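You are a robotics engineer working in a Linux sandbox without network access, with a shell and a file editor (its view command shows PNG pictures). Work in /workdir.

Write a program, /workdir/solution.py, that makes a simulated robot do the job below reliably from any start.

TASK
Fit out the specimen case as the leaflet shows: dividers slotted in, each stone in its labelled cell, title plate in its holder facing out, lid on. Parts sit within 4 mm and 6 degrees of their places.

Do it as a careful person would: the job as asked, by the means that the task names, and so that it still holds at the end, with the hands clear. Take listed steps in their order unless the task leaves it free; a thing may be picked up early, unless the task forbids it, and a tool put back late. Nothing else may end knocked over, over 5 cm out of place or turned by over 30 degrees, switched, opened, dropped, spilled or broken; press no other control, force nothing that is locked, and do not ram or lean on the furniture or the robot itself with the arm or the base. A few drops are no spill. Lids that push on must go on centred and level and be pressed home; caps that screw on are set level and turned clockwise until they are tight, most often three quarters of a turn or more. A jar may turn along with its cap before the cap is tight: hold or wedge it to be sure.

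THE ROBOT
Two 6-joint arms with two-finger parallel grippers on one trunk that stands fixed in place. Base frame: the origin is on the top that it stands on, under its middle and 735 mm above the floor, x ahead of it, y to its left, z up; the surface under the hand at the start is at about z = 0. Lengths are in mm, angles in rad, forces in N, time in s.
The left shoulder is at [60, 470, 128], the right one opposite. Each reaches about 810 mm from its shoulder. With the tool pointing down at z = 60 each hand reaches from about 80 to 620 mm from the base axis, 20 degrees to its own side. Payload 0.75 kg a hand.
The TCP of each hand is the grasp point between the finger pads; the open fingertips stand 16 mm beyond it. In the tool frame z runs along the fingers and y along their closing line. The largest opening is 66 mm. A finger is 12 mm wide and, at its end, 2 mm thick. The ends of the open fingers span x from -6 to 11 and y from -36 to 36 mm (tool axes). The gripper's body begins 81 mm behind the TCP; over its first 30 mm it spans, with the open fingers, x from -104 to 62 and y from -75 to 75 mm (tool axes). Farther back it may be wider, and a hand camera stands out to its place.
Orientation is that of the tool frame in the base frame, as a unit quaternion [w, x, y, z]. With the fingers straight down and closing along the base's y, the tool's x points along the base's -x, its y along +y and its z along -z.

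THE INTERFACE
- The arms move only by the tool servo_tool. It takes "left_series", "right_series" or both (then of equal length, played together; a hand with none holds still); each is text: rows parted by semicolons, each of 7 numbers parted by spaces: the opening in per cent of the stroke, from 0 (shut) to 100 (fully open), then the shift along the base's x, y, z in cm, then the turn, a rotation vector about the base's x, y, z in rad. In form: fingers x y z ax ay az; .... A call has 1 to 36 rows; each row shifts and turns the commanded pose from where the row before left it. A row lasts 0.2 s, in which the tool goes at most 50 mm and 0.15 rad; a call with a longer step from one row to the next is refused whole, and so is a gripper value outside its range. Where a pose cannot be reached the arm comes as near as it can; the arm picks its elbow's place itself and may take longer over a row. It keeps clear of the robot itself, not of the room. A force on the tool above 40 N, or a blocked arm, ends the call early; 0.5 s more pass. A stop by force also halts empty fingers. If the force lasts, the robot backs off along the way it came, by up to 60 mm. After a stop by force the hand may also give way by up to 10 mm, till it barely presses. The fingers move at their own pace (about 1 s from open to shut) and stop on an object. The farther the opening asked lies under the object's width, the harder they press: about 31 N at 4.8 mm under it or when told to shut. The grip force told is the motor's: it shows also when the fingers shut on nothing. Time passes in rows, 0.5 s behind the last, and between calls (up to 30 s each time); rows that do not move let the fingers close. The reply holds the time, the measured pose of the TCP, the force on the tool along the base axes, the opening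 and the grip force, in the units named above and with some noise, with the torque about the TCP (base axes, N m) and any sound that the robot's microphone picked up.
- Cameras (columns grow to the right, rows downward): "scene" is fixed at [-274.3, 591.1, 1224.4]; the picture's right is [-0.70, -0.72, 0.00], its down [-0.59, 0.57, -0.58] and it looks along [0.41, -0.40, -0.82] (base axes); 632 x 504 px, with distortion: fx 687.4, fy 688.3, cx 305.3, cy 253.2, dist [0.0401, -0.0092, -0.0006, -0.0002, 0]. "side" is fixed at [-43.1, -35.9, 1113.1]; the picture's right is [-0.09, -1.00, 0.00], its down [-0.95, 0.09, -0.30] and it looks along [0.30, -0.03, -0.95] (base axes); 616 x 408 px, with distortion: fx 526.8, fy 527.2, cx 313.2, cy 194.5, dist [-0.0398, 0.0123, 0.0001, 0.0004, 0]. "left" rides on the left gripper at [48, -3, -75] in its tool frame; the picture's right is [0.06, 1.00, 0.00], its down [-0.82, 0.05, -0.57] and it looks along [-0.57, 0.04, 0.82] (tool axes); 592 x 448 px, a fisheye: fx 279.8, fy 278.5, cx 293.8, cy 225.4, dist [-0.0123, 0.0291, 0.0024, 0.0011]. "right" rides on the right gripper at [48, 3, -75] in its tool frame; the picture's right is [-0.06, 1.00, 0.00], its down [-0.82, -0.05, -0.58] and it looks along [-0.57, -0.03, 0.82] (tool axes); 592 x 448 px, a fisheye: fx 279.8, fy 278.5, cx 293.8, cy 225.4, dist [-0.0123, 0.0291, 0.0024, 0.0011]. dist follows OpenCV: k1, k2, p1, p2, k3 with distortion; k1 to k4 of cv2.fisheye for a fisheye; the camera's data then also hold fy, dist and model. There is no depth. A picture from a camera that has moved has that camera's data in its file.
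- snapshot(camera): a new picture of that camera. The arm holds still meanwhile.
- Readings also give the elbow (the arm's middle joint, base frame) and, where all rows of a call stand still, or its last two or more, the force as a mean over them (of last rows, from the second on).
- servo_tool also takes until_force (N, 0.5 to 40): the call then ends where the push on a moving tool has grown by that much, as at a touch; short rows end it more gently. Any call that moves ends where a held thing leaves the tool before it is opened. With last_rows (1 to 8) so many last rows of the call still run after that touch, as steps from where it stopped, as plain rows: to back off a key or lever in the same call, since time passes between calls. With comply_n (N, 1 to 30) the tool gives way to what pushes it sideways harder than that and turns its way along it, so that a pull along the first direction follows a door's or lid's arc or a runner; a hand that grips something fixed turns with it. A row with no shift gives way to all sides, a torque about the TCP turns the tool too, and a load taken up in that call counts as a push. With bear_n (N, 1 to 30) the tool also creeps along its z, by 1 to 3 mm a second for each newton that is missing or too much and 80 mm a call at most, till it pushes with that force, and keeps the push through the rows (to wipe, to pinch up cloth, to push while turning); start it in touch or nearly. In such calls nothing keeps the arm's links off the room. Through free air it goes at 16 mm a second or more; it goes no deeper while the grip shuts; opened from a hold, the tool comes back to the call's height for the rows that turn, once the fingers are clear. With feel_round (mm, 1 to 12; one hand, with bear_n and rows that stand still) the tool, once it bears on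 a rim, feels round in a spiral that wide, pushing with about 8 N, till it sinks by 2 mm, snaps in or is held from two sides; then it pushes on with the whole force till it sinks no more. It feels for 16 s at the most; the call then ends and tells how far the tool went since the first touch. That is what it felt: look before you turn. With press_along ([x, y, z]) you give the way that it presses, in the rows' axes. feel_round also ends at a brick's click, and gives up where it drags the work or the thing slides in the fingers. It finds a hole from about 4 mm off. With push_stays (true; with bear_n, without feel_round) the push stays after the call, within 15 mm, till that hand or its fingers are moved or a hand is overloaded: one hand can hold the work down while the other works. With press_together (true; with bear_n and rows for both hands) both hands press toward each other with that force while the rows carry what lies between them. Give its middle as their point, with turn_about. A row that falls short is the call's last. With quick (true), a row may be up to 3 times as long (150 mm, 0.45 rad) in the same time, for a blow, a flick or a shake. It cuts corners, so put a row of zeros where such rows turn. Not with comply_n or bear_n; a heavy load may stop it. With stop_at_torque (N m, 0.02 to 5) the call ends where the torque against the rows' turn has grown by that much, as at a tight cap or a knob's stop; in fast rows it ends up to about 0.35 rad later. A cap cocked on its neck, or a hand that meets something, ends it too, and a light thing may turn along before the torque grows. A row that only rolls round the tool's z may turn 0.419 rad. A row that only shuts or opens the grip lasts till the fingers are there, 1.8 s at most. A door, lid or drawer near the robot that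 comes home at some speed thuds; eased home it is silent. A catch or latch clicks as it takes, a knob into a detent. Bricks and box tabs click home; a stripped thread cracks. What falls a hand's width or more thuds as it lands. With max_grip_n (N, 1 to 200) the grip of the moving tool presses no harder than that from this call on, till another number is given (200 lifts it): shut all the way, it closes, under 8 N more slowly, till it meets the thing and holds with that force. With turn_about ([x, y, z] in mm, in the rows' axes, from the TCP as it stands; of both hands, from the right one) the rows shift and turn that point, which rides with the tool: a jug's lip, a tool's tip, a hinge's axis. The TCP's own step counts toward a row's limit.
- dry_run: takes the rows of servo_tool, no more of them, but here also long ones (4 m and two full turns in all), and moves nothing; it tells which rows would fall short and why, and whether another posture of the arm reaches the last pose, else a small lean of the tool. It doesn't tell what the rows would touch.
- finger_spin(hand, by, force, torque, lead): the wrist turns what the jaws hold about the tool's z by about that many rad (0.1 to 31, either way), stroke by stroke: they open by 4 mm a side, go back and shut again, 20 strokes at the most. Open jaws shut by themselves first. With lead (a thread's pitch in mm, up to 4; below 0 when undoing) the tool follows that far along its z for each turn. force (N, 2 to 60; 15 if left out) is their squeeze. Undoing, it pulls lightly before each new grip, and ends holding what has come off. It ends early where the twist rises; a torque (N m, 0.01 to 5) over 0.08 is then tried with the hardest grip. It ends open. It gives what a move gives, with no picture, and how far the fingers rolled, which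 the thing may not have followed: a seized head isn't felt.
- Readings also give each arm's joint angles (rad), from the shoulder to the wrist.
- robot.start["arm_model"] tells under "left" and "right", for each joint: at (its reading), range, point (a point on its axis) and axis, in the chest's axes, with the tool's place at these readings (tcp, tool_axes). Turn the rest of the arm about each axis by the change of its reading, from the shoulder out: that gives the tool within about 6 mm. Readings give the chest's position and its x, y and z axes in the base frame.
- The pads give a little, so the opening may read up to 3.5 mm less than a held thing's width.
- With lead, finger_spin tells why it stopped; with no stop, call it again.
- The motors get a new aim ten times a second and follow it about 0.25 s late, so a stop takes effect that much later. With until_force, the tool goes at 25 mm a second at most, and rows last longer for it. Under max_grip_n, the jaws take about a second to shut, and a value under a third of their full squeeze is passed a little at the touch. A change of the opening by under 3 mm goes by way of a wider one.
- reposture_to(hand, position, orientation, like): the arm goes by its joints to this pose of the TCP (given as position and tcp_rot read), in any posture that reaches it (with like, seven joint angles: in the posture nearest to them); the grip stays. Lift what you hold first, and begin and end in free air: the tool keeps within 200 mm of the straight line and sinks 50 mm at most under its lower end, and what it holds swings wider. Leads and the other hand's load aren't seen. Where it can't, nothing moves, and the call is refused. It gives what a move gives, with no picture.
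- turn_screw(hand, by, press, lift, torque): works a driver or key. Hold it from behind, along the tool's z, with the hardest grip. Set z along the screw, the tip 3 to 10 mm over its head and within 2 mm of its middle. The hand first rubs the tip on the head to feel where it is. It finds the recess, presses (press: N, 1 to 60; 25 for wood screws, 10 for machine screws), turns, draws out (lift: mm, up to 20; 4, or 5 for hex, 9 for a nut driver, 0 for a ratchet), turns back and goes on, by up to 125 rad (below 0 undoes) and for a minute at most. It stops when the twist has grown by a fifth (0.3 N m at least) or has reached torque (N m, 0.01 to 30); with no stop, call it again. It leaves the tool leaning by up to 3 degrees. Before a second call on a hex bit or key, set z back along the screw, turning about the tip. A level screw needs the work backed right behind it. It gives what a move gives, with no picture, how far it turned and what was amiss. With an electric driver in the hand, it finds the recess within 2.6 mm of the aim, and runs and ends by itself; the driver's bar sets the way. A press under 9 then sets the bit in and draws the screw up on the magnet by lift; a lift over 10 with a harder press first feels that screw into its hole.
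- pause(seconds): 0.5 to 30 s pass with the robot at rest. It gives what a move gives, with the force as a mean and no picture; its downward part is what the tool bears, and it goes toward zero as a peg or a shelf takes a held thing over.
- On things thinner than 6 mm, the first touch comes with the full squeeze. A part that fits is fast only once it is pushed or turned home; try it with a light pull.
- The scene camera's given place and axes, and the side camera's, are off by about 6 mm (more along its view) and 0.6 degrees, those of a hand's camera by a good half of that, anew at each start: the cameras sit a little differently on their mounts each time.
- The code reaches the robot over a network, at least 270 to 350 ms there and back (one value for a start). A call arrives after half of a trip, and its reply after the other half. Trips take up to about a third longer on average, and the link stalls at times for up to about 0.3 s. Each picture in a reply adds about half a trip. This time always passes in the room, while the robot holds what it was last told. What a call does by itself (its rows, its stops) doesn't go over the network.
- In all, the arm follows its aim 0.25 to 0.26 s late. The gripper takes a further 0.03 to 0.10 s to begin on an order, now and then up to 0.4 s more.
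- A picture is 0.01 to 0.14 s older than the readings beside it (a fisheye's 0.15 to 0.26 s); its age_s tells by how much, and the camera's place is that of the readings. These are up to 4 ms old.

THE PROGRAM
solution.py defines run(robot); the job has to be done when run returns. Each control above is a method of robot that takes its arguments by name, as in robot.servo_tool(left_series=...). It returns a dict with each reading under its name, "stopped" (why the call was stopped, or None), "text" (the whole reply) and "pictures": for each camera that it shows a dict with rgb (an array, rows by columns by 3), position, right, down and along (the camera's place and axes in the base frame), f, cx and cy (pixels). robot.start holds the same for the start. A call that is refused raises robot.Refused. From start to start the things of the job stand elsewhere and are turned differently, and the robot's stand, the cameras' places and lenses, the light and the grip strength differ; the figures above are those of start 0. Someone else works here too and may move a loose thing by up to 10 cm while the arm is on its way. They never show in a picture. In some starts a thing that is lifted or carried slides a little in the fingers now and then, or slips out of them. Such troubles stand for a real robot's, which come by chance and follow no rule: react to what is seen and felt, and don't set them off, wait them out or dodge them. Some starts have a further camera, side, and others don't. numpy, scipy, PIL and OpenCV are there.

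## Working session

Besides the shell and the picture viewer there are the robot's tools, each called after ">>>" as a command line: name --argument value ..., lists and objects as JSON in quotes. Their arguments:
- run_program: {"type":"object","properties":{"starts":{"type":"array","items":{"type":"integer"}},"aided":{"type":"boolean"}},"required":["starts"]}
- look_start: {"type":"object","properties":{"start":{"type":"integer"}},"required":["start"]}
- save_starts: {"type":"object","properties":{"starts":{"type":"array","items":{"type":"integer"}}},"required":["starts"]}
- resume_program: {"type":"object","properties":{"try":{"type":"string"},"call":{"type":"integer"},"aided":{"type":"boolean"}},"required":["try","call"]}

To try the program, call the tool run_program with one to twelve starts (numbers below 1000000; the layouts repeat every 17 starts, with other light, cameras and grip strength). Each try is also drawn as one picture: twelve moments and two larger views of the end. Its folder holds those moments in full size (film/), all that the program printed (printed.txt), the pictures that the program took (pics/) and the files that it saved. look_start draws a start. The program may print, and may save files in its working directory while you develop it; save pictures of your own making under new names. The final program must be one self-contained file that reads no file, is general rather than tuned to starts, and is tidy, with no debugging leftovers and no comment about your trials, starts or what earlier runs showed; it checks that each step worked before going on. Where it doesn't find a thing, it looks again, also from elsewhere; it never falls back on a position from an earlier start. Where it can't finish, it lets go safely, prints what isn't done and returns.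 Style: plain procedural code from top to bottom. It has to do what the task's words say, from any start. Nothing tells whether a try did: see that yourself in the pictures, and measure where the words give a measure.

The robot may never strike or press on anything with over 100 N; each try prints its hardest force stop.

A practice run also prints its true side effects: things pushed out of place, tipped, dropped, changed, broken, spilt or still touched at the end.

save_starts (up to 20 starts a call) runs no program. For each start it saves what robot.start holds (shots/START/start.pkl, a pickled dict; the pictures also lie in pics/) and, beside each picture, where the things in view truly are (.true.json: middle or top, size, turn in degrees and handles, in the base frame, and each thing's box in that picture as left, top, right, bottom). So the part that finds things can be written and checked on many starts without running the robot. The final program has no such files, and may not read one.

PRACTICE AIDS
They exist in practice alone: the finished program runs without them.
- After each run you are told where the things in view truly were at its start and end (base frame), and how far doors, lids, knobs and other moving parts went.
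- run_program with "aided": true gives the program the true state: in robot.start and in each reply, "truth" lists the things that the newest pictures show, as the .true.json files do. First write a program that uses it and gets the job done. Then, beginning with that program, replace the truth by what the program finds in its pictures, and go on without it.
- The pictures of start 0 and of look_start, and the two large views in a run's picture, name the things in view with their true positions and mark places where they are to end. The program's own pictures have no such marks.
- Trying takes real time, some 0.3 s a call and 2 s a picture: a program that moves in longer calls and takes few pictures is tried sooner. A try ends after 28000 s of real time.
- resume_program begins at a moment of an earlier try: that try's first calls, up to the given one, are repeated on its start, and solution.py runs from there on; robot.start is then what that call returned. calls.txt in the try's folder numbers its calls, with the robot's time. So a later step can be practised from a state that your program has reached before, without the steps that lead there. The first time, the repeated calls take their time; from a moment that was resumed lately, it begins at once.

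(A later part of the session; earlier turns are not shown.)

>>> run_program --starts '[100,101,102,103,104,105,106,107,108,109]'

```text
start 100: the program ran to its end; ended at 1133 s after 451 calls; force stops 0; side effects: none; picture: runs/016_start100/film.png
truly, at the start (base frame, mm): specimen case middle [397.0, -50.0, 35.0], turned -90.0 degrees; short divider middle [520.0, -350.0, 22.0], turned -90.0 degrees; short divider middle [480.0, -350.0, 22.0], turned -90.0 degrees; short divider middle [440.0, -350.0, 22.0], turned -90.0 degrees; long divider middle [250.0, 245.0, 22.0], turned -90.0 degrees; long divider middle [305.0, 245.0, 22.0], turned -90.0 degrees; amethyst cluster middle [414.0, -545.0, 14.0], turned 73.0 degrees; pyrite cube middle [231.0, -241.0, 22.0], turned 14.0 degrees; malachite pebble middle [236.0, -38.0, 20.0], turned 0.0 degrees; quartz crystal middle [110.0, -288.0, 10.0], turned 174.0 degrees; jasper pebble middle [396.0, -457.0, 21.0], turned -34.0 degrees; fossil ammonite middle [123.0, 18.0, 8.0], turned -120.0 degrees; sodalite stone middle [378.0, -310.0, 22.0], turned -168.0 degrees; sulphur lump middle [570.0, -320.0, 13.0], turned 145.0 degrees; obsidian stone middle [299.0, -308.0, 20.0], turned 156.0 degrees; rose quartz middle [515.0, -477.0, 22.0], turned -75.0 degrees
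truly, at the end (base frame, mm): specimen case middle [397.0, -50.0, 35.0], turned -90.0 degrees; short divider middle [400.0, -111.0, 32.0], turned 0.0 degrees; short divider middle [400.0, -50.0, 32.0], turned 0.0 degrees; short divider middle [400.0, 12.0, 32.0], turned 0.0 degrees; long divider middle [431.0, -50.0, 32.0], turned 90.0 degrees; long divider middle [369.0, -49.0, 32.0], turned 90.0 degrees; amethyst cluster middle [463.0, 44.0, 33.0], turned -128.0 degrees; pyrite cube middle [462.0, -20.0, 32.0], turned 178.0 degrees; malachite pebble middle [462.0, -80.0, 30.0], turned 0.0 degrees; quartz crystal middle [461.0, -139.0, 29.0], turned 90.0 degrees; jasper pebble middle [398.0, 45.0, 31.0], turned -86.0 degrees; fossil ammonite middle [398.0, -18.0, 27.0], turned -121.0 degrees; sodalite stone middle [399.0, -82.0, 32.0], turned 162.0 degrees; sulphur lump middle [399.0, -143.0, 32.0], turned 158.0 degrees; obsidian stone middle [339.0, 42.0, 30.0], turned 119.0 degrees; rose quartz middle [338.0, -22.0, 32.0], turned 18.0 degrees
[108] first long divider: the first long divider does not go into its slots
[188] second short divider: the second short divider does not go into its slots
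[451] The case is fitted out and closed.

start 101: the program ran to its end; ended at 5462 s after 2043 calls; force stops 0; side effects: none; picture: runs/016_start101/film.png
truly, at the start (base frame, mm): specimen case middle [397.0, 50.0, 35.0], turned -90.0 degrees; short divider middle [520.0, -250.0, 22.0], turned -90.0 degrees; short divider middle [480.0, -250.0, 22.0], turned -90.0 degrees; short divider middle [440.0, -250.0, 22.0], turned -90.0 degrees; long divider middle [250.0, 345.0, 22.0], turned -90.0 degrees; long divider middle [305.0, 345.0, 22.0], turned -90.0 degrees; amethyst cluster middle [243.0, -308.0, 23.0], turned 163.0 degrees; pyrite cube middle [146.0, -355.0, 13.0], turned -160.0 degrees; malachite pebble middle [160.0, -260.0, 11.0], turned -145.0 degrees; quartz crystal middle [109.0, -33.0, 10.0], turned -121.0 degrees; jasper pebble middle [314.0, -397.0, 18.0], turned -117.0 degrees; fossil ammonite middle [253.0, 54.0, 17.0], turned -114.0 degrees; sodalite stone middle [378.0, -210.0, 22.0], turned -168.0 degrees; sulphur lump middle [208.0, -425.0, 13.0], turned -178.0 degrees; obsidian stone middle [119.0, -134.0, 11.0], turned 114.0 degrees; rose quartz middle [589.0, -273.0, 13.0], turned -8.0 degrees
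truly, at the end (base frame, mm): specimen case middle [397.0, 50.0, 35.0], turned -90.0 degrees; short divider middle [519.0, -249.0, 22.0], turned -90.0 degrees; short divider middle [480.0, -251.0, 22.0], turned -90.0 degrees; short divider middle [444.0, -249.0, 30.0], turned -91.0 degrees; long divider middle [106.0, 178.0, 13.0], turned 91.0 degrees; long divider middle [152.0, 240.0, 13.0], turned -90.0 degrees; amethyst cluster middle [182.0, -25.0, 12.0], turned -2.0 degrees; pyrite cube middle [183.0, -105.0, 13.0], turned 119.0 degrees; malachite pebble middle [186.0, -183.0, 10.0], turned -58.0 degrees; quartz crystal middle [35.0, 26.0, 10.0], turned -81.0 degrees; jasper pebble middle [110.0, -210.0, 12.0], turned 94.0 degrees; fossil ammonite middle [107.0, -29.0, 8.0], turned 37.0 degrees; sodalite stone middle [378.0, -210.0, 22.0], turned -168.0 degrees; sulphur lump middle [258.0, -209.0, 23.0], turned -58.0 degrees; obsidian stone middle [334.0, 143.0, 30.0], turned -161.0 degrees; rose quartz middle [108.0, -122.0, 13.0], turned -44.0 degrees
 sodalite: the right arm has no free way
[1610] sodalite: the right arm has no free way
[1611] sodalite: the right arm has no free way
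[1612] sodalite: the right arm has no free way
[1613] sodalite: the right arm has no free way
[1614] sodalite: the right arm has no free way
[1642] sulphur: the sulphur has slipped out of the fingers
[1837] rose quartz: the rose quartz has slipped out of the fingers
[1893] rose quartz: the left arm has no free way
[1894] rose quartz: the left arm has no free way
[1895] rose quartz: the left arm has no free way
[1896] rose quartz: the left arm has no free way
[1972] title plate: the right camera cannot get a view
[1974] title plate: the right camera cannot get a view
[1976] title plate: the right camera cannot get a view
[1978] title plate: the right camera cannot get a view
[1980] title plate: the right camera cannot get a view
[1982] title plate: the right camera cannot get a view
[1984] title plate: the right camera cannot get a view
[1986] title plate: the right camera cannot get a view
[1999] title plate: the right camera cannot get a view
[2001] title plate: the right camera cannot get a view
[2003] title plate: the right camera cannot get a view
[2005] title plate: the right camera cannot get a view
[2007] title plate: the right camera cannot get a view
[2009] title plate: the right camera cannot get a view
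[2011] title plate: the right camera cannot get a view
[2013] title plate: the right camera cannot get a view
[2023] lid: there is no room to put the lid down
[2023] lid: there is no room to put the lid down
[2023] lid: there is no room to put the lid down
[2023] lid: there is no room to put the lid down
[2023] lid: there is no room to put the lid down
[2023] lid: there is no room to put the lid down
[2023] lid: there is no room to put the lid down
[2023] lid: there is no room to put the lid down
[2039] lid: there is no room to put the lid down
[2039] lid: there is no room to put the lid down
[2039] lid: there is no room to put the lid down
[2039] lid: there is no room to put the lid down
[2039] lid: there is no room to put the lid down
[2039] lid: there is no room to put the lid down
[2039] lid: there is no room to put the lid down
[2039] lid: there is no room to put the lid down
[2043] Not in place: first long divider, second long divider, first short divider, second short divider, third short divider, amethyst, pyrite, malachite, quartz crystal, jasper, ammonite, sodalite, sulphur, rose quartz, title plate, lid

start 102: the program ran to its end; ended at 1228 s after 474 calls; force stops 0; side effects: none; picture: runs/016_start102/film.png
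truly, at the start (base frame, mm): specimen case middle [397.0, 0.0, 35.0], turned -90.0 degrees; short divider middle [520.0, -300.0, 22.0], turned -90.0 degrees; short divider middle [480.0, -300.0, 22.0], turned -90.0 degrees; short divider middle [440.0, -300.0, 22.0], turned -90.0 degrees; long divider middle [250.0, 295.0, 22.0], turned -90.0 degrees; long divider middle [305.0, 295.0, 22.0], turned -90.0 degrees; amethyst cluster middle [227.0, -268.0, 23.0], turned -27.0 degrees; pyrite cube middle [429.0, -516.0, 13.0], turned -108.0 degrees; malachite pebble middle [393.0, -181.0, 20.0], turned 89.0 degrees; quartz crystal middle [171.0, -3.0, 10.0], turned -170.0 degrees; jasper pebble middle [296.0, -396.0, 21.0], turned -148.0 degrees; fossil ammonite middle [242.0, -517.0, 8.0], turned -178.0 degrees; sodalite stone middle [378.0, -260.0, 22.0], turned -168.0 degrees; sulphur lump middle [235.0, 1.0, 22.0], turned -3.0 degrees; obsidian stone middle [130.0, -205.0, 11.0], turned -28.0 degrees; rose quartz middle [115.0, -344.0, 13.0], turned 49.0 degrees
truly, at the end (base frame, mm): specimen case middle [397.0, -1.0, 35.0], turned -90.0 degrees; short divider middle [401.0, -62.0, 32.0], turned 0.0 degrees; short divider middle [401.0, 62.0, 32.0], turned 0.0 degrees; short divider middle [401.0, 0.0, 32.0], turned 0.0 degrees; long divider middle [370.0, 0.0, 32.0], turned -90.0 degrees; long divider middle [432.0, -1.0, 32.0], turned -90.0 degrees; amethyst cluster middle [462.0, 90.0, 33.0], turned 95.0 degrees; pyrite cube middle [462.0, 31.0, 32.0], turned 44.0 degrees; malachite pebble middle [461.0, -33.0, 30.0], turned 178.0 degrees; quartz crystal middle [461.0, -91.0, 29.0], turned 91.0 degrees; jasper pebble middle [398.0, 90.0, 31.0],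 turned 90.0 degrees; fossil ammonite middle [398.0, 29.0, 27.0], turned 84.0 degrees; sodalite stone middle [397.0, -32.0, 32.0], turned 157.0 degrees; sulphur lump middle [398.0, -94.0, 32.0], turned -20.0 degrees; obsidian stone middle [337.0, 94.0, 30.0], turned -87.0 degrees; rose quartz middle [337.0, 30.0, 32.0], turned -77.0 degrees
[111] first long divider: the first long divider does not go into its slots
[143] second long divider: the second long divider does not go into its slots
[179] first short divider: the first short divider does not go into its slots
[434] title plate: the title plate does not go into its holder
[474] The case is fitted out and closed.

start 103: the program ran to its end; ended at 1669 s after 610 calls; force stops 0; side effects: sc lid is still touched; picture: runs/016_start103/film.png
truly, at the start (base frame, mm): specimen case middle [397.0, 50.0, 35.0], turned -90.0 degrees; short divider middle [520.0, -250.0, 22.0], turned -90.0 degrees; short divider middle [480.0, -250.0, 22.0], turned -90.0 degrees; short divider middle [440.0, -250.0, 22.0], turned -90.0 degrees; long divider middle [250.0, 345.0, 22.0], turned -90.0 degrees; long divider middle [305.0, 345.0, 22.0], turned -90.0 degrees; amethyst cluster middle [573.0, -294.0, 14.0], turned 139.0 degrees; pyrite cube middle [306.0, -255.0, 22.0], turned -120.0 degrees; malachite pebble middle [179.0, 126.0, 10.0], turned 82.0 degrees; quartz crystal middle [263.0, -443.0, 10.0], turned 85.0 degrees; jasper pebble middle [364.0, -307.0, 21.0], turned -89.0 degrees; fossil ammonite middle [147.0, -172.0, 8.0], turned 36.0 degrees; sodalite stone middle [378.0, -210.0, 22.0], turned -168.0 degrees; sulphur lump middle [275.0, -121.0, 22.0], turned -79.0 degrees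; obsidian stone middle [280.0, -200.0, 20.0], turned -75.0 degrees; rose quartz middle [90.0, -306.0, 13.0], turned -56.0 degrees
truly, at the end (base frame, mm): specimen case middle [397.0, 50.0, 35.0], turned -90.0 degrees; short divider middle [400.0, -12.0, 32.0], turned 0.0 degrees; short divider middle [400.0, 112.0, 32.0], turned 0.0 degrees; short divider middle [400.0, 50.0, 32.0], turned -180.0 degrees; long divider middle [431.0, 50.0, 32.0], turned 90.0 degrees; long divider middle [370.0, 50.0, 32.0], turned -90.0 degrees; amethyst cluster middle [461.0, 143.0, 33.0], turned -100.0 degrees; pyrite cube middle [458.0, 81.0, 32.0], turned 178.0 degrees; malachite pebble middle [463.0, 21.0, 29.0], turned 1.0 degrees; quartz crystal middle [460.0, -47.0, 29.0], turned -90.0 degrees; jasper pebble middle [400.0, 144.0, 31.0], turned -89.0 degrees; fossil ammonite middle [398.0, 80.0, 27.0], turned 32.0 degrees; sodalite stone middle [396.0, 19.0, 32.0], turned 72.0 degrees; sulphur lump middle [398.0, -42.0, 32.0], turned -82.0 degrees; obsidian stone middle [334.0, 144.0, 30.0], turned 8.0 degrees; rose quartz middle [339.0, 82.0, 32.0], turned 116.0 degrees
[174] second short divider: the second short divider does not go into its slots
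[466] lid: the case is not where it was
[517] lid: the case is nowhere to be seen
[609] lid: the case is nowhere to be seen
[610] Not in place: lid

start 104: the program ran to its end; ended at 1704 s after 683 calls; force stops 0; side effects: sc jasper on the floor; picture: runs/016_start104/film.png
truly, at the start (base frame, mm): specimen case middle [397.0, 50.0, 35.0], turned -90.0 degrees; short divider middle [520.0, -250.0, 22.0], turned -90.0 degrees; short divider middle [480.0, -250.0, 22.0], turned -90.0 degrees; short divider middle [440.0, -250.0, 22.0], turned -90.0 degrees; long divider middle [250.0, 345.0, 22.0], turned -90.0 degrees; long divider middle [305.0, 345.0, 22.0], turned -90.0 degrees; amethyst cluster middle [408.0, -428.0, 14.0], turned 49.0 degrees; pyrite cube middle [348.0, -481.0, 13.0], turned -102.0 degrees; malachite pebble middle [624.0, -264.0, 11.0], turned -7.0 degrees; quartz crystal middle [337.0, -278.0, 19.0], turned -93.0 degrees; jasper pebble middle [478.0, -384.0, 21.0], turned -157.0 degrees; fossil ammonite middle [247.0, 178.0, 17.0], turned 97.0 degrees; sodalite stone middle [378.0, -210.0, 22.0], turned -168.0 degrees; sulphur lump middle [233.0, -441.0, 13.0], turned 22.0 degrees; obsidian stone middle [144.0, -53.0, 11.0], turned -156.0 degrees; rose quartz middle [164.0, -369.0, 13.0], turned -42.0 degrees
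truly, at the end (base frame, mm): specimen case middle [397.0, 50.0, 35.0], turned -90.0 degrees; short divider middle [400.0, -12.0, 32.0], turned 0.0 degrees; short divider middle [400.0, 112.0, 32.0], turned 0.0 degrees; short divider middle [400.0, 50.0, 32.0], turned 180.0 degrees; long divider middle [431.0, 50.0, 32.0], turned 90.0 degrees; long divider middle [369.0, 50.0, 32.0], turned -90.0 degrees; amethyst cluster middle [461.0, 143.0, 33.0], turned -129.0 degrees; pyrite cube middle [461.0, 81.0, 32.0], turned 45.0 degrees; malachite pebble middle [460.0, 18.0, 30.0], turned 67.0 degrees; quartz crystal middle [461.0, -48.0, 29.0], turned -90.0 degrees; jasper pebble middle [-28.0, -904.0, -722.0], turned -104.0 degrees; fossil ammonite middle [399.0, 81.0, 27.0], turned 162.0 degrees; sodalite stone middle [397.0, 20.0, 32.0], turned 72.0 degrees; sulphur lump middle [399.0, -43.0, 32.0], turned -61.0 degrees; obsidian stone middle [336.0, 141.0, 30.0], turned -169.0 degrees; rose quartz middle [338.0, 84.0, 32.0], turned -162.0 degrees
[227] pyrite: the pyrite has slipped out of the fingers
[305] jasper: the jasper has slipped out of the fingers
[417] jasper: the jasper is nowhere to be seen
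[628] jasper: the jasper is nowhere to be seen
[656] lid: the lid is not where it was
[683] Not in place: jasper

start 105: the program ran to its end; ended at 1095 s after 435 calls; force stops 0; side effects: none; picture: runs/016_start105/film.png
truly, at the start (base frame, mm): specimen case middle [402.0, -115.0, 35.0], turned -4.0 degrees; short divider middle [520.0, -350.0, 22.0], turned -90.0 degrees; short divider middle [480.0, -350.0, 22.0], turned -90.0 degrees; short divider middle [440.0, -350.0, 22.0], turned -90.0 degrees; long divider middle [250.0, 245.0, 22.0], turned -90.0 degrees; long divider middle [305.0, 245.0, 22.0], turned -90.0 degrees; amethyst cluster middle [179.0, -185.0, 14.0], turned -31.0 degrees; pyrite cube middle [207.0, -448.0, 17.0], turned -119.0 degrees; malachite pebble middle [150.0, -114.0, 11.0], turned -108.0 degrees; quartz crystal middle [164.0, 49.0, 10.0], turned -40.0 degrees; jasper pebble middle [389.0, -412.0, 21.0], turned -149.0 degrees; fossil ammonite middle [214.0, -380.0, 15.0], turned -111.0 degrees; sodalite stone middle [159.0, -334.0, 13.0], turned -92.0 degrees; sulphur lump middle [579.0, -376.0, 13.0], turned -62.0 degrees; obsidian stone middle [366.0, -539.0, 11.0], turned 165.0 degrees; rose quartz middle [392.0, -266.0, 22.0], turned 72.0 degrees
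truly, at the end (base frame, mm): specimen case middle [402.0, -115.0, 35.0], turned -4.0 degrees; short divider middle [402.0, -112.0, 32.0], turned -94.0 degrees; short divider middle [340.0, -108.0, 32.0], turned -94.0 degrees; short divider middle [464.0, -116.0, 32.0], turned -94.0 degrees; long divider middle [404.0, -81.0, 32.0], turned 176.0 degrees; long divider middle [400.0, -143.0, 32.0], turned 176.0 degrees; amethyst cluster middle [315.0, -46.0, 33.0], turned 4.0 degrees; pyrite cube middle [374.0, -58.0, 32.0], turned -178.0 degrees; malachite pebble middle [436.0, -53.0, 30.0], turned 83.0 degrees; quartz crystal middle [498.0, -62.0, 29.0], turned -115.0 degrees; jasper pebble middle [310.0, -109.0, 31.0], turned 177.0 degrees; fossil ammonite middle [371.0, -115.0, 27.0], turned 146.0 degrees; sodalite stone middle [432.0, -115.0, 32.0], turned -7.0 degrees; sulphur lump middle [495.0, -120.0, 32.0], turned 35.0 degrees; obsidian stone middle [306.0, -168.0, 30.0], turned -93.0 degrees; rose quartz middle [368.0, -174.0, 32.0], turned 100.0 degrees
[110] first long divider: the first long divider does not go into its slots
[435] The case is fitted out and closed.

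start 106: the program ran to its end; ended at 1379 s after 526 calls; force stops 0; side effects: none; picture: runs/016_start106/film.png
truly, at the start (base frame, mm): specimen case middle [397.0, 50.0, 35.0], turned -90.0 degrees; short divider middle [520.0, -250.0, 22.0], turned -90.0 degrees; short divider middle [480.0, -250.0, 22.0], turned -90.0 degrees; short divider middle [440.0, -250.0, 22.0], turned -90.0 degrees; long divider middle [250.0, 345.0, 22.0], turned -90.0 degrees; long divider middle [305.0, 345.0, 22.0], turned -90.0 degrees; amethyst cluster middle [633.0, -200.0, 14.0], turned 72.0 degrees; pyrite cube middle [128.0, -193.0, 13.0], turned 16.0 degrees; malachite pebble middle [681.0, -307.0, 11.0], turned -127.0 degrees; quartz crystal middle [130.0, -118.0, 10.0], turned -122.0 degrees; jasper pebble middle [388.0, -300.0, 21.0], turned -34.0 degrees; fossil ammonite middle [289.0, -134.0, 17.0], turned 26.0 degrees; sodalite stone middle [378.0, -210.0, 22.0], turned -168.0 degrees; sulphur lump middle [244.0, 75.0, 22.0], turned -91.0 degrees; obsidian stone middle [637.0, -251.0, 11.0], turned 2.0 degrees; rose quartz middle [390.0, -469.0, 13.0], turned -140.0 degrees
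truly, at the end (base frame, mm): specimen case middle [397.0, 50.0, 35.0], turned -90.0 degrees; short divider middle [400.0, 50.0, 32.0], turned -180.0 degrees; short divider middle [400.0, 112.0, 32.0], turned 0.0 degrees; short divider middle [400.0, -12.0, 32.0], turned 0.0 degrees; long divider middle [431.0, 50.0, 32.0], turned 90.0 degrees; long divider middle [369.0, 50.0, 32.0], turned -90.0 degrees; amethyst cluster middle [461.0, 145.0, 33.0], turned -82.0 degrees; pyrite cube middle [461.0, 83.0, 32.0], turned 45.0 degrees; malachite pebble middle [461.0, 16.0, 30.0], turned -135.0 degrees; quartz crystal middle [460.0, -48.0, 29.0], turned -91.0 degrees; jasper pebble middle [398.0, 143.0, 31.0], turned 85.0 degrees; fossil ammonite middle [399.0, 81.0, 27.0], turned 109.0 degrees; sodalite stone middle [399.0, 21.0, 32.0], turned 68.0 degrees; sulphur lump middle [398.0, -44.0, 32.0], turned -63.0 degrees; obsidian stone middle [338.0, 143.0, 30.0], turned 2.0 degrees; rose quartz middle [336.0, 82.0, 32.0], turned 128.0 degrees
[209] amethyst: the amethyst has slipped out of the fingers
[253] amethyst: the amethyst has slipped out of the fingers
[526] The case is fitted out and closed.

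start 107: the program ran to its end; ended at 594 s after 231 calls; force stops 0; side effects: none; picture: runs/016_start107/film.png
truly, at the start (base frame, mm): specimen case middle [397.0, 50.0, 35.0], turned -90.0 degrees; short divider middle [520.0, -250.0, 22.0], turned -90.0 degrees; short divider middle [480.0, -250.0, 22.0], turned -90.0 degrees; short divider middle [440.0, -250.0, 22.0], turned -90.0 degrees; long divider middle [250.0, 345.0, 22.0], turned -90.0 degrees; long divider middle [305.0, 345.0, 22.0], turned -90.0 degrees; amethyst cluster middle [575.0, -239.0, 14.0], turned -102.0 degrees; pyrite cube middle [170.0, -68.0, 13.0], turned 124.0 degrees; malachite pebble middle [77.0, -312.0, 11.0], turned 97.0 degrees; quartz crystal middle [254.0, -333.0, 19.0], turned 162.0 degrees; jasper pebble middle [340.0, -461.0, 12.0], turned -114.0 degrees; fossil ammonite middle [170.0, 204.0, 8.0], turned -80.0 degrees; sodalite stone middle [40.0, -216.0, 13.0], turned 100.0 degrees; sulphur lump middle [354.0, -146.0, 22.0], turned -169.0 degrees; obsidian stone middle [417.0, -445.0, 11.0], turned 75.0 degrees; rose quartz middle [146.0, -188.0, 13.0], turned -146.0 degrees
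truly, at the end (base frame, mm): specimen case middle [397.0, 50.0, 35.0], turned -90.0 degrees; short divider middle [520.0, -250.0, 22.0], turned -90.0 degrees; short divider middle [480.0, -250.0, 22.0], turned -90.0 degrees; short divider middle [440.0, -250.0, 22.0], turned -90.0 degrees; long divider middle [250.0, 345.0, 22.0], turned -90.0 degrees; long divider middle [305.0, 345.0, 22.0], turned -90.0 degrees; amethyst cluster middle [575.0, -239.0, 14.0], turned -102.0 degrees; pyrite cube middle [170.0, -68.0, 13.0], turned 124.0 degrees; malachite pebble middle [77.0, -312.0, 11.0], turned 97.0 degrees; quartz crystal middle [254.0, -333.0, 19.0], turned 162.0 degrees; jasper pebble middle [340.0, -461.0, 12.0], turned -114.0 degrees; fossil ammonite middle [170.0, 204.0, 8.0], turned -80.0 degrees; sodalite stone middle [40.0, -216.0, 13.0], turned 100.0 degrees; sulphur lump middle [354.0, -146.0, 22.0], turned -169.0 degrees; obsidian stone middle [417.0, -445.0, 11.0], turned 75.0 degrees; rose quartz middle [146.0, -188.0, 13.0], turned -146.0 degrees
[230] The job cannot be begun: the rings on the card of the case were not seen well enough
[231] Not in place: first long divider, second long divider, first short divider, second short divider, third short divider, amethyst, pyrite, malachite, quartz crystal, jasper, ammonite, sodalite, sulphur, obsidian, rose quartz, sea urchin, carnelian, title plate, lid

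start 108: the program ran to its end; ended at 1202 s after 477 calls; force stops 0; side effects: none; picture: runs/016_start108/film.png
truly, at the start (base frame, mm): specimen case middle [353.0, 90.0, 35.0], turned -5.0 degrees; short divider middle [470.0, -250.0, 22.0], turned -90.0 degrees; short divider middle [430.0, -250.0, 22.0], turned -90.0 degrees; short divider middle [390.0, -250.0, 22.0], turned -90.0 degrees; long divider middle [200.0, 345.0, 22.0], turned -90.0 degrees; long divider middle [255.0, 345.0, 22.0], turned -90.0 degrees; amethyst cluster middle [256.0, -66.0, 23.0], turned -161.0 degrees; pyrite cube middle [324.0, -144.0, 22.0], turned 43.0 degrees; malachite pebble middle [106.0, 65.0, 11.0], turned -10.0 degrees; quartz crystal middle [265.0, -437.0, 10.0], turned 156.0 degrees; jasper pebble middle [404.0, -92.0, 21.0], turned -1.0 degrees; fossil ammonite middle [195.0, -206.0, 17.0], turned 121.0 degrees; sodalite stone middle [328.0, -210.0, 22.0], turned -168.0 degrees; sulphur lump middle [67.0, 159.0, 13.0], turned -162.0 degrees; obsidian stone middle [175.0, 43.0, 20.0], turned -22.0 degrees; rose quartz middle [127.0, -325.0, 13.0], turned 151.0 degrees
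truly, at the end (base frame, mm): specimen case middle [353.0, 89.0, 35.0], turned -5.0 degrees; short divider middle [415.0, 87.0, 32.0], turned -95.0 degrees; short divider middle [353.0, 92.0, 32.0], turned 85.0 degrees; short divider middle [292.0, 98.0, 32.0], turned -95.0 degrees; long divider middle [350.0, 61.0, 32.0], turned 175.0 degrees; long divider middle [356.0, 123.0, 32.0], turned -5.0 degrees; amethyst cluster middle [267.0, 159.0, 33.0], turned -179.0 degrees; pyrite cube middle [327.0, 157.0, 32.0], turned -3.0 degrees; malachite pebble middle [389.0, 148.0, 30.0], turned 82.0 degrees; quartz crystal middle [445.0, 145.0, 29.0], turned 175.0 degrees; jasper pebble middle [263.0, 99.0, 31.0], turned -74.0 degrees; fossil ammonite middle [322.0, 94.0, 27.0], turned 156.0 degrees; sodalite stone middle [382.0, 88.0, 32.0], turned 65.0 degrees; sulphur lump middle [446.0, 83.0, 32.0], turned -177.0 degrees; obsidian stone middle [256.0, 38.0, 30.0], turned -94.0 degrees; rose quartz middle [314.0, 29.0, 32.0], turned -33.0 degrees
[138] first short divider: the first short divider does not go into its slots
[219] pyrite: the fingers did not close on the pyrite
[477] The case is fitted out and closed.

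start 109: the program ran to its end; ended at 1676 s after 633 calls; force stops 0; side effects: none; picture: runs/016_start109/film.png
truly, at the start (base frame, mm): specimen case middle [397.0, 50.0, 35.0], turned -90.0 degrees; short divider middle [520.0, -250.0, 22.0], turned -90.0 degrees; short divider middle [480.0, -250.0, 22.0], turned -90.0 degrees; short divider middle [440.0, -250.0, 22.0], turned -90.0 degrees; long divider middle [250.0, 345.0, 22.0], turned -90.0 degrees; long divider middle [305.0, 345.0, 22.0], turned -90.0 degrees; amethyst cluster middle [385.0, -352.0, 23.0], turned -45.0 degrees; pyrite cube middle [195.0, -357.0, 12.0], turned -78.0 degrees; malachite pebble middle [591.0, -234.0, 11.0], turned -146.0 degrees; quartz crystal middle [201.0, -54.0, 10.0], turned 107.0 degrees; jasper pebble middle [364.0, -275.0, 21.0], turned 128.0 degrees; fossil ammonite middle [350.0, -143.0, 17.0], turned 144.0 degrees; sodalite stone middle [169.0, 12.0, 13.0], turned -153.0 degrees; sulphur lump middle [266.0, -335.0, 22.0], turned -154.0 degrees; obsidian stone middle [341.0, -463.0, 11.0], turned 111.0 degrees; rose quartz middle [411.0, -468.0, 13.0], turned -151.0 degrees
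truly, at the end (base frame, mm): specimen case middle [396.0, 49.0, 35.0], turned -90.0 degrees; short divider middle [400.0, -13.0, 32.0], turned 0.0 degrees; short divider middle [400.0, 111.0, 32.0], turned -180.0 degrees; short divider middle [400.0, 50.0, 32.0], turned -180.0 degrees; long divider middle [431.0, 50.0, 32.0], turned -90.0 degrees; long divider middle [369.0, 49.0, 32.0], turned -90.0 degrees; amethyst cluster middle [458.0, 143.0, 33.0], turned 98.0 degrees; pyrite cube middle [474.0, 91.0, 34.0], turned 94.0 degrees; malachite pebble middle [464.0, 19.0, 30.0], turned -132.0 degrees; quartz crystal middle [461.0, -48.0, 29.0], turned -90.0 degrees; jasper pebble middle [397.0, 142.0, 31.0], turned -90.0 degrees; fossil ammonite middle [399.0, 79.0, 27.0], turned 70.0 degrees; sodalite stone middle [397.0, 18.0, 32.0], turned 159.0 degrees; sulphur lump middle [400.0, -43.0, 32.0], turned -179.0 degrees; obsidian stone middle [336.0, 141.0, 30.0], turned -175.0 degrees; rose quartz middle [335.0, 81.0, 32.0], turned 127.0 degrees
[366] quartz crystal: the quartz crystal is nowhere to be seen
[633] The case is fitted out and closed.
```

```bash
cd /workdir/runs; for s in 100 102 103 105 108; do echo "== $s"; grep -B7 "does not go into" 016_start$s/diag.txt | cut -c1-170; done
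```

```text
== 100
 102   aligned 0.73 [ 2.1 -0.8 -0.2 -0.1  0.   0.2]
 102   held by left seen by ['left', 'right'] 0.67 [ 0.7  1.3  0.   0.3 -0.4 -0. ]
 106   at 44 [-0.6  0.4 45.   0.2  0.1 -0.1]
 107   at 20 [ 0.1 -0.4 18.  -0.2  0.  -0.1]
 108   aligned 0.7 [ 2.1 -1.4 -0.1 -0.1  0.   0.1]
 108   held by left seen by ['right'] 0.66 [ 0.2  0.   0.2 -0.   6.1  0. ]
 108   ends [32.4  4.1]
 108 first long divider: the first long divider does not go into its slots
--
 182   aligned 0.73 [-0.4 -0.7 -0.5 -0.1  0.  -0. ]
 182   held by right seen by ['right', 'left'] 0.78 [-0.5 -0.1  0.6 -0.4  0.4 -0.2]
 186   at 44 [ 0.5 -0.9 43.7 -0.3 -0.  -0.1]
 187   at 20 [-0.4  1.3 25.5  0.6 -0.4  0.3]
 188   aligned 0.64 [-0.7 -0.3 -0.9 -0.   0.1 -0. ]
 188   held by right seen by ['left'] 0.68 [ 0.8  0.   0.5 -0.  -4.2  0. ]
 188   ends [18.4 33.6]
 188 second short divider: the second short divider does not go into its slots
== 102
 105   aligned 0.72 [-0.1 -0.6 -0.2  0.1  0.   0.2]
 105   held by left seen by ['left', 'right'] 0.68 [ 0.5 -0.8  0.7  0.2 -0.1 -0.1]
 109   at 44 [ 1.3 -0.3 43.  -0.1 -0.2  0. ]
 110   at 20 [ 3.8 -0.1 34.7 -1.  -0.9  0.5]
 111   aligned 0.73 [ 0.  -0.4 -0.3  0.   0.2  0.3]
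 111   held by left seen by ['right'] 0.72 [ 0.9  0.  -0.6  0.   1.2 -0. ]
 111   ends [34.4 33.7]
 111 first long divider: the first long divider does not go into its slots
--
 137   aligned 0.68 [ 0.2 -0.4 -0.9  0.1 -0.1  0.1]
 137   held by left seen by ['left', 'right'] 0.69 [-0.3 -0.1  0.8  0.1 -0.2 -0.2]
 141   at 44 [-0.1 -0.4 45.2 -0.2  0.1  0.1]
 142   at 20 [ 0.6 -0.1 22.9 -0.2 -0.1  0.1]
 143   aligned 0.65 [ 0.1  0.2 -1.2  0.2 -0.   0.2]
 143   held by left seen by ['right'] 0.71 [ 0.1 -0.   0.1  0.  -6.7  0. ]
 143   ends [ 7.8 38.2]
 143 second long divider: the second long divider does not go into its slots
--
 177   aligned 0.69 [-0.1  0.3 -0.3  0.1 -0.1 -0.2]
 177   held by right seen by ['left'] 0.82 [-0.8  0.   0.3 -0.  -0.1 -0. ]
 177   ends [18.6 18.9]
 178   at -2 [-0.9  0.4  4.8  0.1 -0.1 -0. ]
 179   aligned 0.73 [-0.1  0.3 -0.3  0.1 -0.1 -0.2]
 179   held by right seen by ['left'] 0.83 [ 1.1 -0.   2.5 -0.  -2.5 -0. ]
 179   ends [ 3.1 11.6]
 179 first short divider: the first short divider does not go into its slots
--
 424   held by right seen by ['right', 'left'] 0.66 [ 0.7 -0.1 -0.5  0.6 -0.   0. ]
 430   confirm case 0.61 [-0.2 -0.8  0.2 -0.1  0.  -0.1]
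 431   at end [-0.9  3.2  4.6  0.5 -0.3  0. ]
 432   aligned 0.66 [-0.6  0.   0.1 -0.2  0.1 -0.2]
 433   aligned 0.86 [ 0.4  1.5  0.5  0.3 -0.3  0.2]
 433   held by right seen by ['right', 'left'] 0.76 [-0.4  0.8  0.5  0.1  2.7 -0.1]
 433   ends [7.2 3.3] [-0.3  3.6  5.2  3.2 -0.5  0.6]
 434 title plate: the title plate does not go into its holder
== 103
 170   aligned 0.73 [-0.1  0.  -0.2  0.3  0.2 -0.1]
 170   held by right seen by ['right', 'left'] 0.82 [ 0.3  0.1  0.3 -0.  -0.3 -0.5]
 172   at 44 [-0.2 -0.3 44.2 -0.1  0.1 -0.1]
 173   at 20 [-0.9  1.4 28.7  0.6 -0.4  0.5]
 174   aligned 0.63 [-0.1  0.2 -0.1  0.2  0.1 -0.1]
 174   held by right seen by ['left'] 0.78 [-0.6  0.  -0.1  0.   2.7 -0. ]
 174   ends [33.7 23.4]
 174 second short divider: the second short divider does not go into its slots
== 105
 104   aligned 0.76 [ 0.3  0.4 -0.3  0.4 -0.   0.2]
 104   held by right seen by ['right', 'left'] 0.76 [-1.1  0.5  1.4 -0.2  0.1 -0.3]
 108   at 44 [ 1.1  0.2 42.9 -0.1 -0.   0.3]
 109   at 20 [-0.1 -0.2 23.3 -0.2 -0.4  0.1]
 110   aligned 0.57 [ 0.4  0.1 -0.3  0.3 -0.1  0.3]
 110   held by right seen by ['left'] 0.77 [ 0.6  0.   1.3  0.   2.5 -0. ]
 110   ends [30.7 18.6]
 110 first long divider: the first long divider does not go into its slots
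== 108
 132   aligned 0.7 [ 0.5  0.1 -0.2 -0.   0.1  0. ]
 132   held by right seen by ['right', 'left'] 0.74 [-1.5  0.4  0.9 -0.1 -0.2 -0.1]
 136   at 44 [-1.   0.1 41.9  0.   0.2 -0.1]
 137   at 20 [-0.  -0.1 28.7 -0.2 -0.6  0.1]
 138   aligned 0.7 [ 0.4 -0.3 -0.2 -0.   0.1 -0.1]
 138   held by right seen by ['left'] 0.78 [-0.3 -0.   0.  -0.  -0.2 -0. ]
 138   ends [27.4 30. ]
 138 first short divider: the first short divider does not go into its slots
```

```bash
cd /workdir/runs; head -60 016_start101/diag.txt | cut -c1-170; echo; cat 016_start107/diag.txt | cut -c1-170; grep -h calibration 016*/diag.txt
```

```text
  78   calibration 22 [9, 1, 10, 1]
  78   find mat 0.79 [382.  49.   9.] 0
  78   find leaflet 0.75 [561.  16.   0.] -180
  78   find lid 0.69 [477. 411.  16.] 78
  78   find first long divider 0.82 [254. 344.  21.] -90
  78   find second long divider 0.77 [309. 343.  21.] -90
  78   find first short divider 0.83 [ 481. -252.   22.] -90
  78   find second short divider 0.79 [ 441. -251.   22.] -90
  78   find third short divider 0.75 [ 521. -251.   22.] 90
  78   find title plate 0.75 [247. -31.  24.] -90
  86   amethyst 0.7 next 8.0/11.7 [ 244. -308.   22.]
  86   pyrite 2.1 next 3.3/5.2 [ 147. -353.   12.]
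  86   malachite 0.4 next 8.0/12.7 [ 160. -259.   10.]
  86   quartz crystal 0.4 next 5.9/5.2 [113. -30.  10.]
  86   jasper 1.5 next 8.0/13.6 [ 314. -396.   14.]
  86   ammonite 1.4 next 8.0/10.1 [255.  55.  17.]
  86   sodalite 1.9 next 8.0/12.4 [ 379. -209.   22.]
  86   sulphur 0.6 next 5.2/3.3 [ 207. -425.   13.]
  86   obsidian 1.3 next 7.5/5.4 [ 119. -135.   11.]
  86   rose quartz 1.6 next 5.7/6.9 [ 590. -275.   12.]
  86   sea urchin 0.3 next 5.2/5.9 [ 281. -140.   20.]
  86   carnelian 0.5 next 8.0/7.1 [166.  68.  10.]
  86 == [86] explored  (cpu 33)
  86   options [(24.8, 'left', 24, True), (25.8, 'left', 13, True), (25.8, 'left', 13, True)]
  89   confirm first long divider 0.86 [-0.3  1.5  0.   0.   0.  -0. ]
  90   at grasp [ 0.6  1.  -0.   0.  -0.1 -0.4]
  91   grip left first long divider 6.0 3.4
  97   options [(24.6, 'left', 24, True), (26.0, 'right', 24, True), (25.6, 'left', 13, True), (27.0, 'right', 13, True), (25.6, 'left', 13, True), (27.0, 'right', 13, Tr
  99   confirm first long divider 0.62 [ 0.3  0.6  0.  -0.  -0.   0.2]
 101   at grasp [-0.4 -0.5  0.7 -0.4  0.1  0.1]
 102   grip left first long divider 4.7 3.4
 107   options [(24.6, 'left', 24, True), (26.2, 'right', 24, True), (25.6, 'left', 13, True), (27.2, 'right', 13, True), (25.6, 'left', 13, True), (27.2, 'right', 13, Tr
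 109   confirm first long divider 0.61 [ 0.3 -0.5 -0.   0.  -0.   0.1]
 111   at grasp [ 0.6 -0.2 -0.3 -0.2 -0.   0.1]
 112   grip left first long divider 4.5 3.4
 117   options [(24.6, 'left', 24, True), (26.2, 'right', 24, True), (25.6, 'left', 13, True), (27.2, 'right', 13, True), (25.6, 'left', 13, True), (27.2, 'right', 13, Tr
 119   confirm first long divider 0.61 [ 0.   0.1 -0.  -0.  -0.   0. ]
 120   at grasp [-0.6 -1.2 -0.3 -0.2  0.2 -0.2]
 121   grip left first long divider 4.9 3.4
 127   options [(24.6, 'left', 24, True), (26.2, 'right', 24, True), (25.6, 'left', 13, True), (27.2, 'right', 13, True), (25.6, 'left', 13, True), (27.2, 'right', 13, Tr
 129   confirm first long divider 0.64 [ 0.1  0.6 -0.  -0.   0.   0.2]
 131   at grasp [-0.1 -0.9  0.8 -0.1  0.1 -0.3]
 132   grip left first long divider 5.2 3.4
 137   options [(24.6, 'left', 24, True), (26.2, 'right', 24, True), (25.6, 'left', 13, True), (27.2, 'right', 13, True), (25.6, 'left', 13, True), (27.2, 'right', 13, Tr
 139   confirm first long divider 0.61 [ 0.7 -0.  -0.   0.  -0.   0.2]
 140   at grasp [-0.5  0.2  0.2 -0.  -0.  -0.2]
 141   grip left first long divider 5.0 3.4
 146   options [(24.6, 'left', 24, True), (26.2, 'right', 24, True), (25.6, 'left', 13, True), (27.2, 'right', 13, True), (25.6, 'left', 13, True), (27.2, 'right', 13, Tr
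 148   confirm first long divider 0.63 [ 0.3  0.4 -0.   0.   0.   0.2]
 149   at grasp [-0.6  1.3 -0.5  0.1  0.1 -0.1]
 150   grip left first long divider 4.5 3.4
 155   options [(24.6, 'left', 24, True), (26.2, 'right', 24, True), (25.6, 'left', 13, True), (27.2, 'right', 13, True), (25.6, 'left', 13, True), (27.2, 'right', 13, Tr
 157   confirm first long divider 0.61 [ 0.5  0.5 -0.  -0.  -0.   0.1]
 158   at grasp [-0.6  0.3 -0.7  0.2  0.1 -0.1]
 159   grip left first long divider 4.3 3.4
 164 == [164] first long divider  (cpu 44)
 164   options [(24.8, 'left', 24, True), (25.8, 'left', 13, True), (25.8, 'left', 13, True)]
 166   confirm second long divider 0.78 [ 0.  -0.5 -0.  -0.  -0.  -0.1]
 167   at grasp [-0.3  0.1  0.5 -0.1  0.1 -0.3]
 168   grip left second long divider 5.3 3.4

  78   calibration 22 [10, 0, 10, 1]
 156   calibration 22 [10, 0, 10, 1]
 230   calibration 22 [10, 0, 9, 1]
 230 The job cannot be begun: the rings on the card of the case were not seen well enough
 231 Not in place: first long divider, second long divider, first short divider, second short divider, third short divider, amethyst, pyrite, malachite, quartz crystal, j
 231 == [231] end  (cpu 21)
  78   calibration 22 [10, 1, 10, 1]
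  78   calibration 22 [9, 1, 10, 1]
  78   calibration 22 [10, 1, 10, 1]
  78   calibration 22 [10, 1, 10, 1]
  78   calibration 22 [10, 1, 10, 1]
  78   calibration 21 [9, 1, 10, 1]
  78   calibration 22 [10, 1, 10, 1]
  78   calibration 22 [10, 0, 10, 1]
 156   calibration 22 [10, 0, 10, 1]
 230   calibration 22 [10, 0, 9, 1]
  78   calibration 22 [10, 1, 10, 1]
  78   calibration 22 [10, 1, 10, 1]
```

```bash
cd /workdir/runs; grep -h "find leaflet\|find mat" 012*/diag.txt 016*/diag.txt | paste - - | cut -c1-150; awk '$1>=215 && $1<=312' 016_start104/diag.txt | cut -c1-190
```

```text
  78   find mat 0.67 [379.  50.   9.] 0	  78   find leaflet 0.85 [590.  56.   0.] 0
  78   find mat 0.69 [385.  50.   8.] 0	  78   find leaflet 0.83 [572.  15.   1.] 2
  78   find mat 0.78 [381.  48.   9.] 0	  78   find leaflet 0.82 [576.  60.   1.] 1
  78   find mat 0.69 [382.  48.   8.] -1	  78   find leaflet 0.78 [584.  40.  -0.] -3
  78   find mat 0.75 [379. -50.  10.] 0	  78   find leaflet 0.82 [574. -62.   1.] -2
  78   find mat 0.73 [382.  48.   9.] -1	  78   find leaflet 0.77 [562.  14.   1.] 0
 156   find mat 0.68 [383. -49.   9.] 0	 156   find leaflet 0.77 [570. -81.   1.] -1
  78   find mat 0.75 [326.  49.  10.] 0	  78   find leaflet 0.74 [743. 452.   0.] -179
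  78   find mat 0.8 [382.  47.   9.] 0	  78   find leaflet 0.81 [579.  89.   1.] 2
  78   find mat 0.65 [380. -50.   9.] 0	  78   find leaflet 0.68 [574. -62.  -0.] -2
  78   find mat 0.79 [382.  49.   9.] 0	  78   find leaflet 0.75 [561.  16.   0.] -180
  78   find mat 0.73 [383.  -1.   9.] 0	  78   find leaflet 0.8 [563.  -2.   1.] 0
  78   find mat 0.77 [380.  50.   9.] 0	  78   find leaflet 0.81 [584.  12.   1.] 2
  78   find mat 0.76 [382.  48.   9.] 0	  78   find leaflet 0.83 [564.  84.   1.] 1
  78   find mat 0.73 [383. -50.   9.] 0	  78   find leaflet 0.75 [570. -83.   1.] -1
  78   find mat 0.68 [379.  48.   9.] -1	  78   find leaflet 0.82 [570.  56.   0.] -3
  78   find mat 0.75 [325.  50.   9.] 0	  78   find leaflet 0.71 [523.  28.   1.] 3
  78   find mat 0.77 [379.  52.   9.] 0	  78   find leaflet 0.76 [571.  46.   1.] 2
 217   confirm case 0.69 [-0.6 -0.5 -0.  -0.3  0.1 -0. ]
 219   at [ 0.  -0.3 -0.6  0.2  0.  -0. ] 7.0
 222   aligned 0.69 [ 0.1  0.4 -0.1  0.1  0.  -0.1]
 222   in case amethyst 0.96
 222   seat True 1.1 15.5 [-1.1 -0.4 -0.1 -0.  -0.1 37.5]
 222 == [222] amethyst  (cpu 46)
 222   options [(7.7, 'right', 45, False), (8.9, 'right', 45, True), (8.2, 'right', 40, False), (9.4, 'right', 40, True), (8.7, 'right', 34, False), (9.9, 'right', 34, True)]
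 224   confirm pyrite 2.6
 224   options [(8.6, 'right', 57, False), (9.6, 'right', 57, True), (7.7, 'right', 48, False), (8.8, 'right', 48, True), (8.7, 'right', 37, False), (9.8, 'right', 37, True)]
 225   at grasp [-1.4 -0.3  0.5 -0.2  0.3  0.2]
 226   grip right pyrite 27.8 22.1
 227   [227] stopped: stopped in row 9 (right hand): the held thing left the tool; the commanded pose is now the measured one
 227 pyrite: the pyrite has slipped out of the fingers
 247   pyrite 3.5 next 8.0/0.0 [ 350. -510.   12.]
 247   options [(7.7, 'right', 46, False), (8.8, 'right', 46, True), (8.3, 'right', 40, False), (9.4, 'right', 40, True), (8.7, 'right', 35, False), (9.8, 'right', 35, True)]
 249   confirm pyrite 2.5
 249   options [(8.4, 'right', 56, False), (9.5, 'right', 56, True), (7.7, 'right', 48, False), (8.8, 'right', 48, True), (8.7, 'right', 37, False), (9.8, 'right', 37, True)]
 250   at grasp [-0.3  0.1  0.1  0.1  0.1  0.2]
 251   grip right pyrite 27.9 22.1
 255   confirm case 0.78 [0.8 0.8 0.  0.2 0.  0.2]
 257   at [ 0.3 -0.8  2.2  0.1 -0.3  0.1] 13.0
 260   aligned 0.84 [ 0.2 -0.  -0.   0.   0.1  0.1]
 260   in case pyrite 1.14
 260   seat True 5.1 22.6 [-2.3 -4.5 -0.2 -0.2 -0.  52.2]
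 260 == [260] pyrite  (cpu 49)
 260   options [(6.5, 'right', 51, False), (9.5, 'right', 51, True), (6.7, 'right', 49, False), (9.7, 'right', 49, True), (7.5, 'right', 40, False)]
 262   confirm malachite 1.4
 262   options [(6.8, 'right', 52, False), (9.8, 'right', 52, True), (6.6, 'right', 50, False), (9.6, 'right', 50, True), (7.6, 'right', 39, False)]
 264   at grasp [ 0.9 -0.8  0.2  0.4  0.   0.1]
 265   grip right malachite 29.5 27.7
 268   confirm case 0.82 [-0.5 -0.2  0.1 -0.2  0.  -0.1]
 270   at [ 0.2 -0.8 -0.4 -0.2  0.1 -0.4] 10.0
 273   aligned 0.73 [-0.1  0.2 -0.1  0.1  0.  -0.1]
 273   in case malachite 1.0
 273   seat True 1.0 29.3 [ 0.   1.  -0.1 -0.1 -0.1 74.7]
 273 == [273] malachite  (cpu 50)
 273   options [(4.9, 'right', 50, False), (4.5, 'right', 45, False), (5.5, 'right', 34, False)]
 275   confirm quartz crystal 1.4
 275   options [(5.1, 'right', 56, False), (4.1, 'right', 45, False), (5.1, 'right', 34, False)]
 276   at grasp [ 0.3  0.2  0.6  0.2 -0.1  0.3]
 277   grip right quartz crystal 24.7 21.6
 280   confirm case 0.77 [ 0.   0.2 -0.3 -0.1 -0.  -0.1]
 284   at [ 0.3  0.5  0.8  0.  -0.   0. ] 1.0
 287   aligned 0.76 [-0.  -0.2 -0.1 -0.   0.1  0.1]
 287   in case quartz crystal 0.87
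 287   seat True 2.6 33.6 [ -1.1   2.4  -0.    0.2   0.  -89.3]
 287 == [287] quartz crystal  (cpu 50)
 287   options [(9.3, 'right', 50, True), (9.8, 'right', 45, True), (10.3, 'right', 39, True)]
 289   confirm jasper 1.2
 289   options [(8.8, 'right', 50, True), (9.1, 'right', 46, True), (9.8, 'right', 39, True)]
 292   at grasp [ 0.1 -0.1  1.3 -0.2 -0.1 -0.1]
 293   grip right jasper 29.5 26.3
 298   options [(3.6, 'left', 50, False), (4.0, 'left', 46, False), (3.9, 'left', 39, False)]
 301   confirm jasper 0.9
 301   options [(3.0, 'left', 49, False), (3.4, 'left', 45, False), (3.5, 'left', 38, False)]
 302   at grasp [-0.4  1.  -0.9  0.1  0.  -0.1]
 303   grip left jasper 28.5 26.3
 305   [305] stopped: stopped in row 13 (left hand): the held thing left the tool; the commanded pose is now the measured one
 305 jasper: the jasper has slipped out of the fingers
 306   [306] heard: thud, thud
```

```bash
cd /workdir/runs; awk '$1>=440' 016_start103/diag.txt | cut -c1-190; cat ../dev/q1.py; cat ../dev/v.py
```

```text
 440   grip left title plate 3.1 1.9
 443   confirm case 0.76 [-0.1  0.2  0.1  0.2 -0.1  0. ]
 445   aligned 0.86 [ 0.9 -0.1 -0.3 -0.3 -0.1 -0.1]
 445   held by left seen by ['left', 'right'] 0.78 [-1.5 -0.3 -0.5 -0.2 -0.6 -0.1]
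 451   confirm case 0.67 [-0.1 -0.2  0.  -0.   0.2  0.1]
 452   at end [-0.2  1.   0.  -0.2  0.2 -0.1]
 453   aligned 0.7 [-0.3 -0.   0.5  0.1  0.2  0. ]
 454   aligned 0.85 [ 0.7 -0.  -0.4 -0.3 -0.2 -0.2]
 454   held by left seen by ['left', 'right'] 0.76 [ 1.7  0.6 -2.7  0.4 -6.9 -0.2]
 454   ends [-6.6  1.7] [ 1.1 -0.7 -2.5 -6.8 -0.2 -2. ]
 459   aligned 0.86 [-0.  -0.  -0.2 -0.1  0.1  0.1]
 459   seat quality 0.76
 459   seat True 1.0 1.2 [ 0.6  0.4  0.7 -0.4  0.5 -0.2]
 459 == [459] title plate  (cpu 55)
 459   options [(1.3, 'left', 38, False), (2.3, 'left', 28, False), (2.3, 'left', 27, False)]
 461   confirm lid 0.77 [-0.4  0.5  0.  -0.  -0.   0.1]
 462   at grasp [ 1.1 -0.2 -0.7  0.  -0.  -0.1]
 463   grip left lid 18.5 19.1
 466   confirm case 0.42 [ 0.9 -0.7 -0.1 -0.2  0.  -0.2]
 466 lid: the case is not where it was
 477   find case 0.35 [401.  64.  19.] -180
 477   find case 0.35 [401.  64.  19.] -180
 498   find case 0.54 [401.  51.  19.] 0
 498   find case 0.54 [401.  51.  19.] 0
 517   find case 0.55 [401.  51.  19.] 0
 517   find case 0.55 [401.  51.  19.] 0
 517 lid: the case is nowhere to be seen
 520 == [520] lid  (cpu 83)
 529   find case 0.51 [401.  50.  19.] 0
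 529   find case 0.51 [401.  50.  19.] 0
 571   find case 0.47 [401.  50.  19.] 0
 571   find case 0.47 [401.  50.  19.] 0
 609   find case 0.47 [401.  50.  19.] -180
 609   find case 0.47 [401.  50.  19.] -180
 609 lid: the case is nowhere to be seen
 609 == [609] lid  (cpu 114)
 610 Not in place: lid
 610 == [610] end  (cpu 114)
from rl import *
import sys
L=load(rundir(int(sys.argv[1]),sys.argv[2]));a,b=map(int,sys.argv[3].split('-'))
i=[k for k,(s,_) in enumerate(L['shots']) if s['call']<=a][-1];restore(L['shots'][i][1])
for c in range(a,b+1):
    n,k,r=L['calls'][c-1]
    if n=='snapshot': print(c,'snap',k);continue
    take_readings(r);h='left' if 'left_series' in k else 'right'
    print(c,h,len(k[h+'_series'].split(';')),'T',vec(tool_pose(h)@POINTING_DOWN).round(1),'q',arms[h]['joints'],'w',r[h+'_gripper_width'],'F',r[h+'_wrist_force'],r['stopped'] or '')
"""v.py run start call[,call..] [crop k]: show pictures"""
from rl import *
import sys
L=load(rundir(int(sys.argv[1]),sys.argv[2]));ims=[]
a=sys.argv[3]
calls=[s['call'] for s,_ in L['shots'] if int(a.split('-')[0])<=s['call']<=int(a.split('-')[1])] if '-' in a else map(int,a.split(','))
k=float(sys.argv[4]) if len(sys.argv)>4 else 1
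for c in calls:
    i=shot_at(L,c);restore(L['shots'][i][1]);s=getshot(L,i)
    im=draw(s,[],1,.7)
    if k>1: 
        h,w=int(448/k),int(592/k);x0=294-w//2;y0=max(0,190-h//2);im=cv2.resize(im[y0:y0+h,x0:x0+w],(592,448),interpolation=cv2.INTER_CUBIC)
    if k<1: im=cv2.resize(im,None,fx=k,fy=k,interpolation=cv2.INTER_AREA)
    ims.append(cv2.putText(im,'%d %s'%(c,s['hand']),(5,20),0,.6,(255,0,255),2))
u.save('a',u.grid(ims,min(len(ims),int(3/min(k,1)) if len(ims)!=4 else 2)))
```

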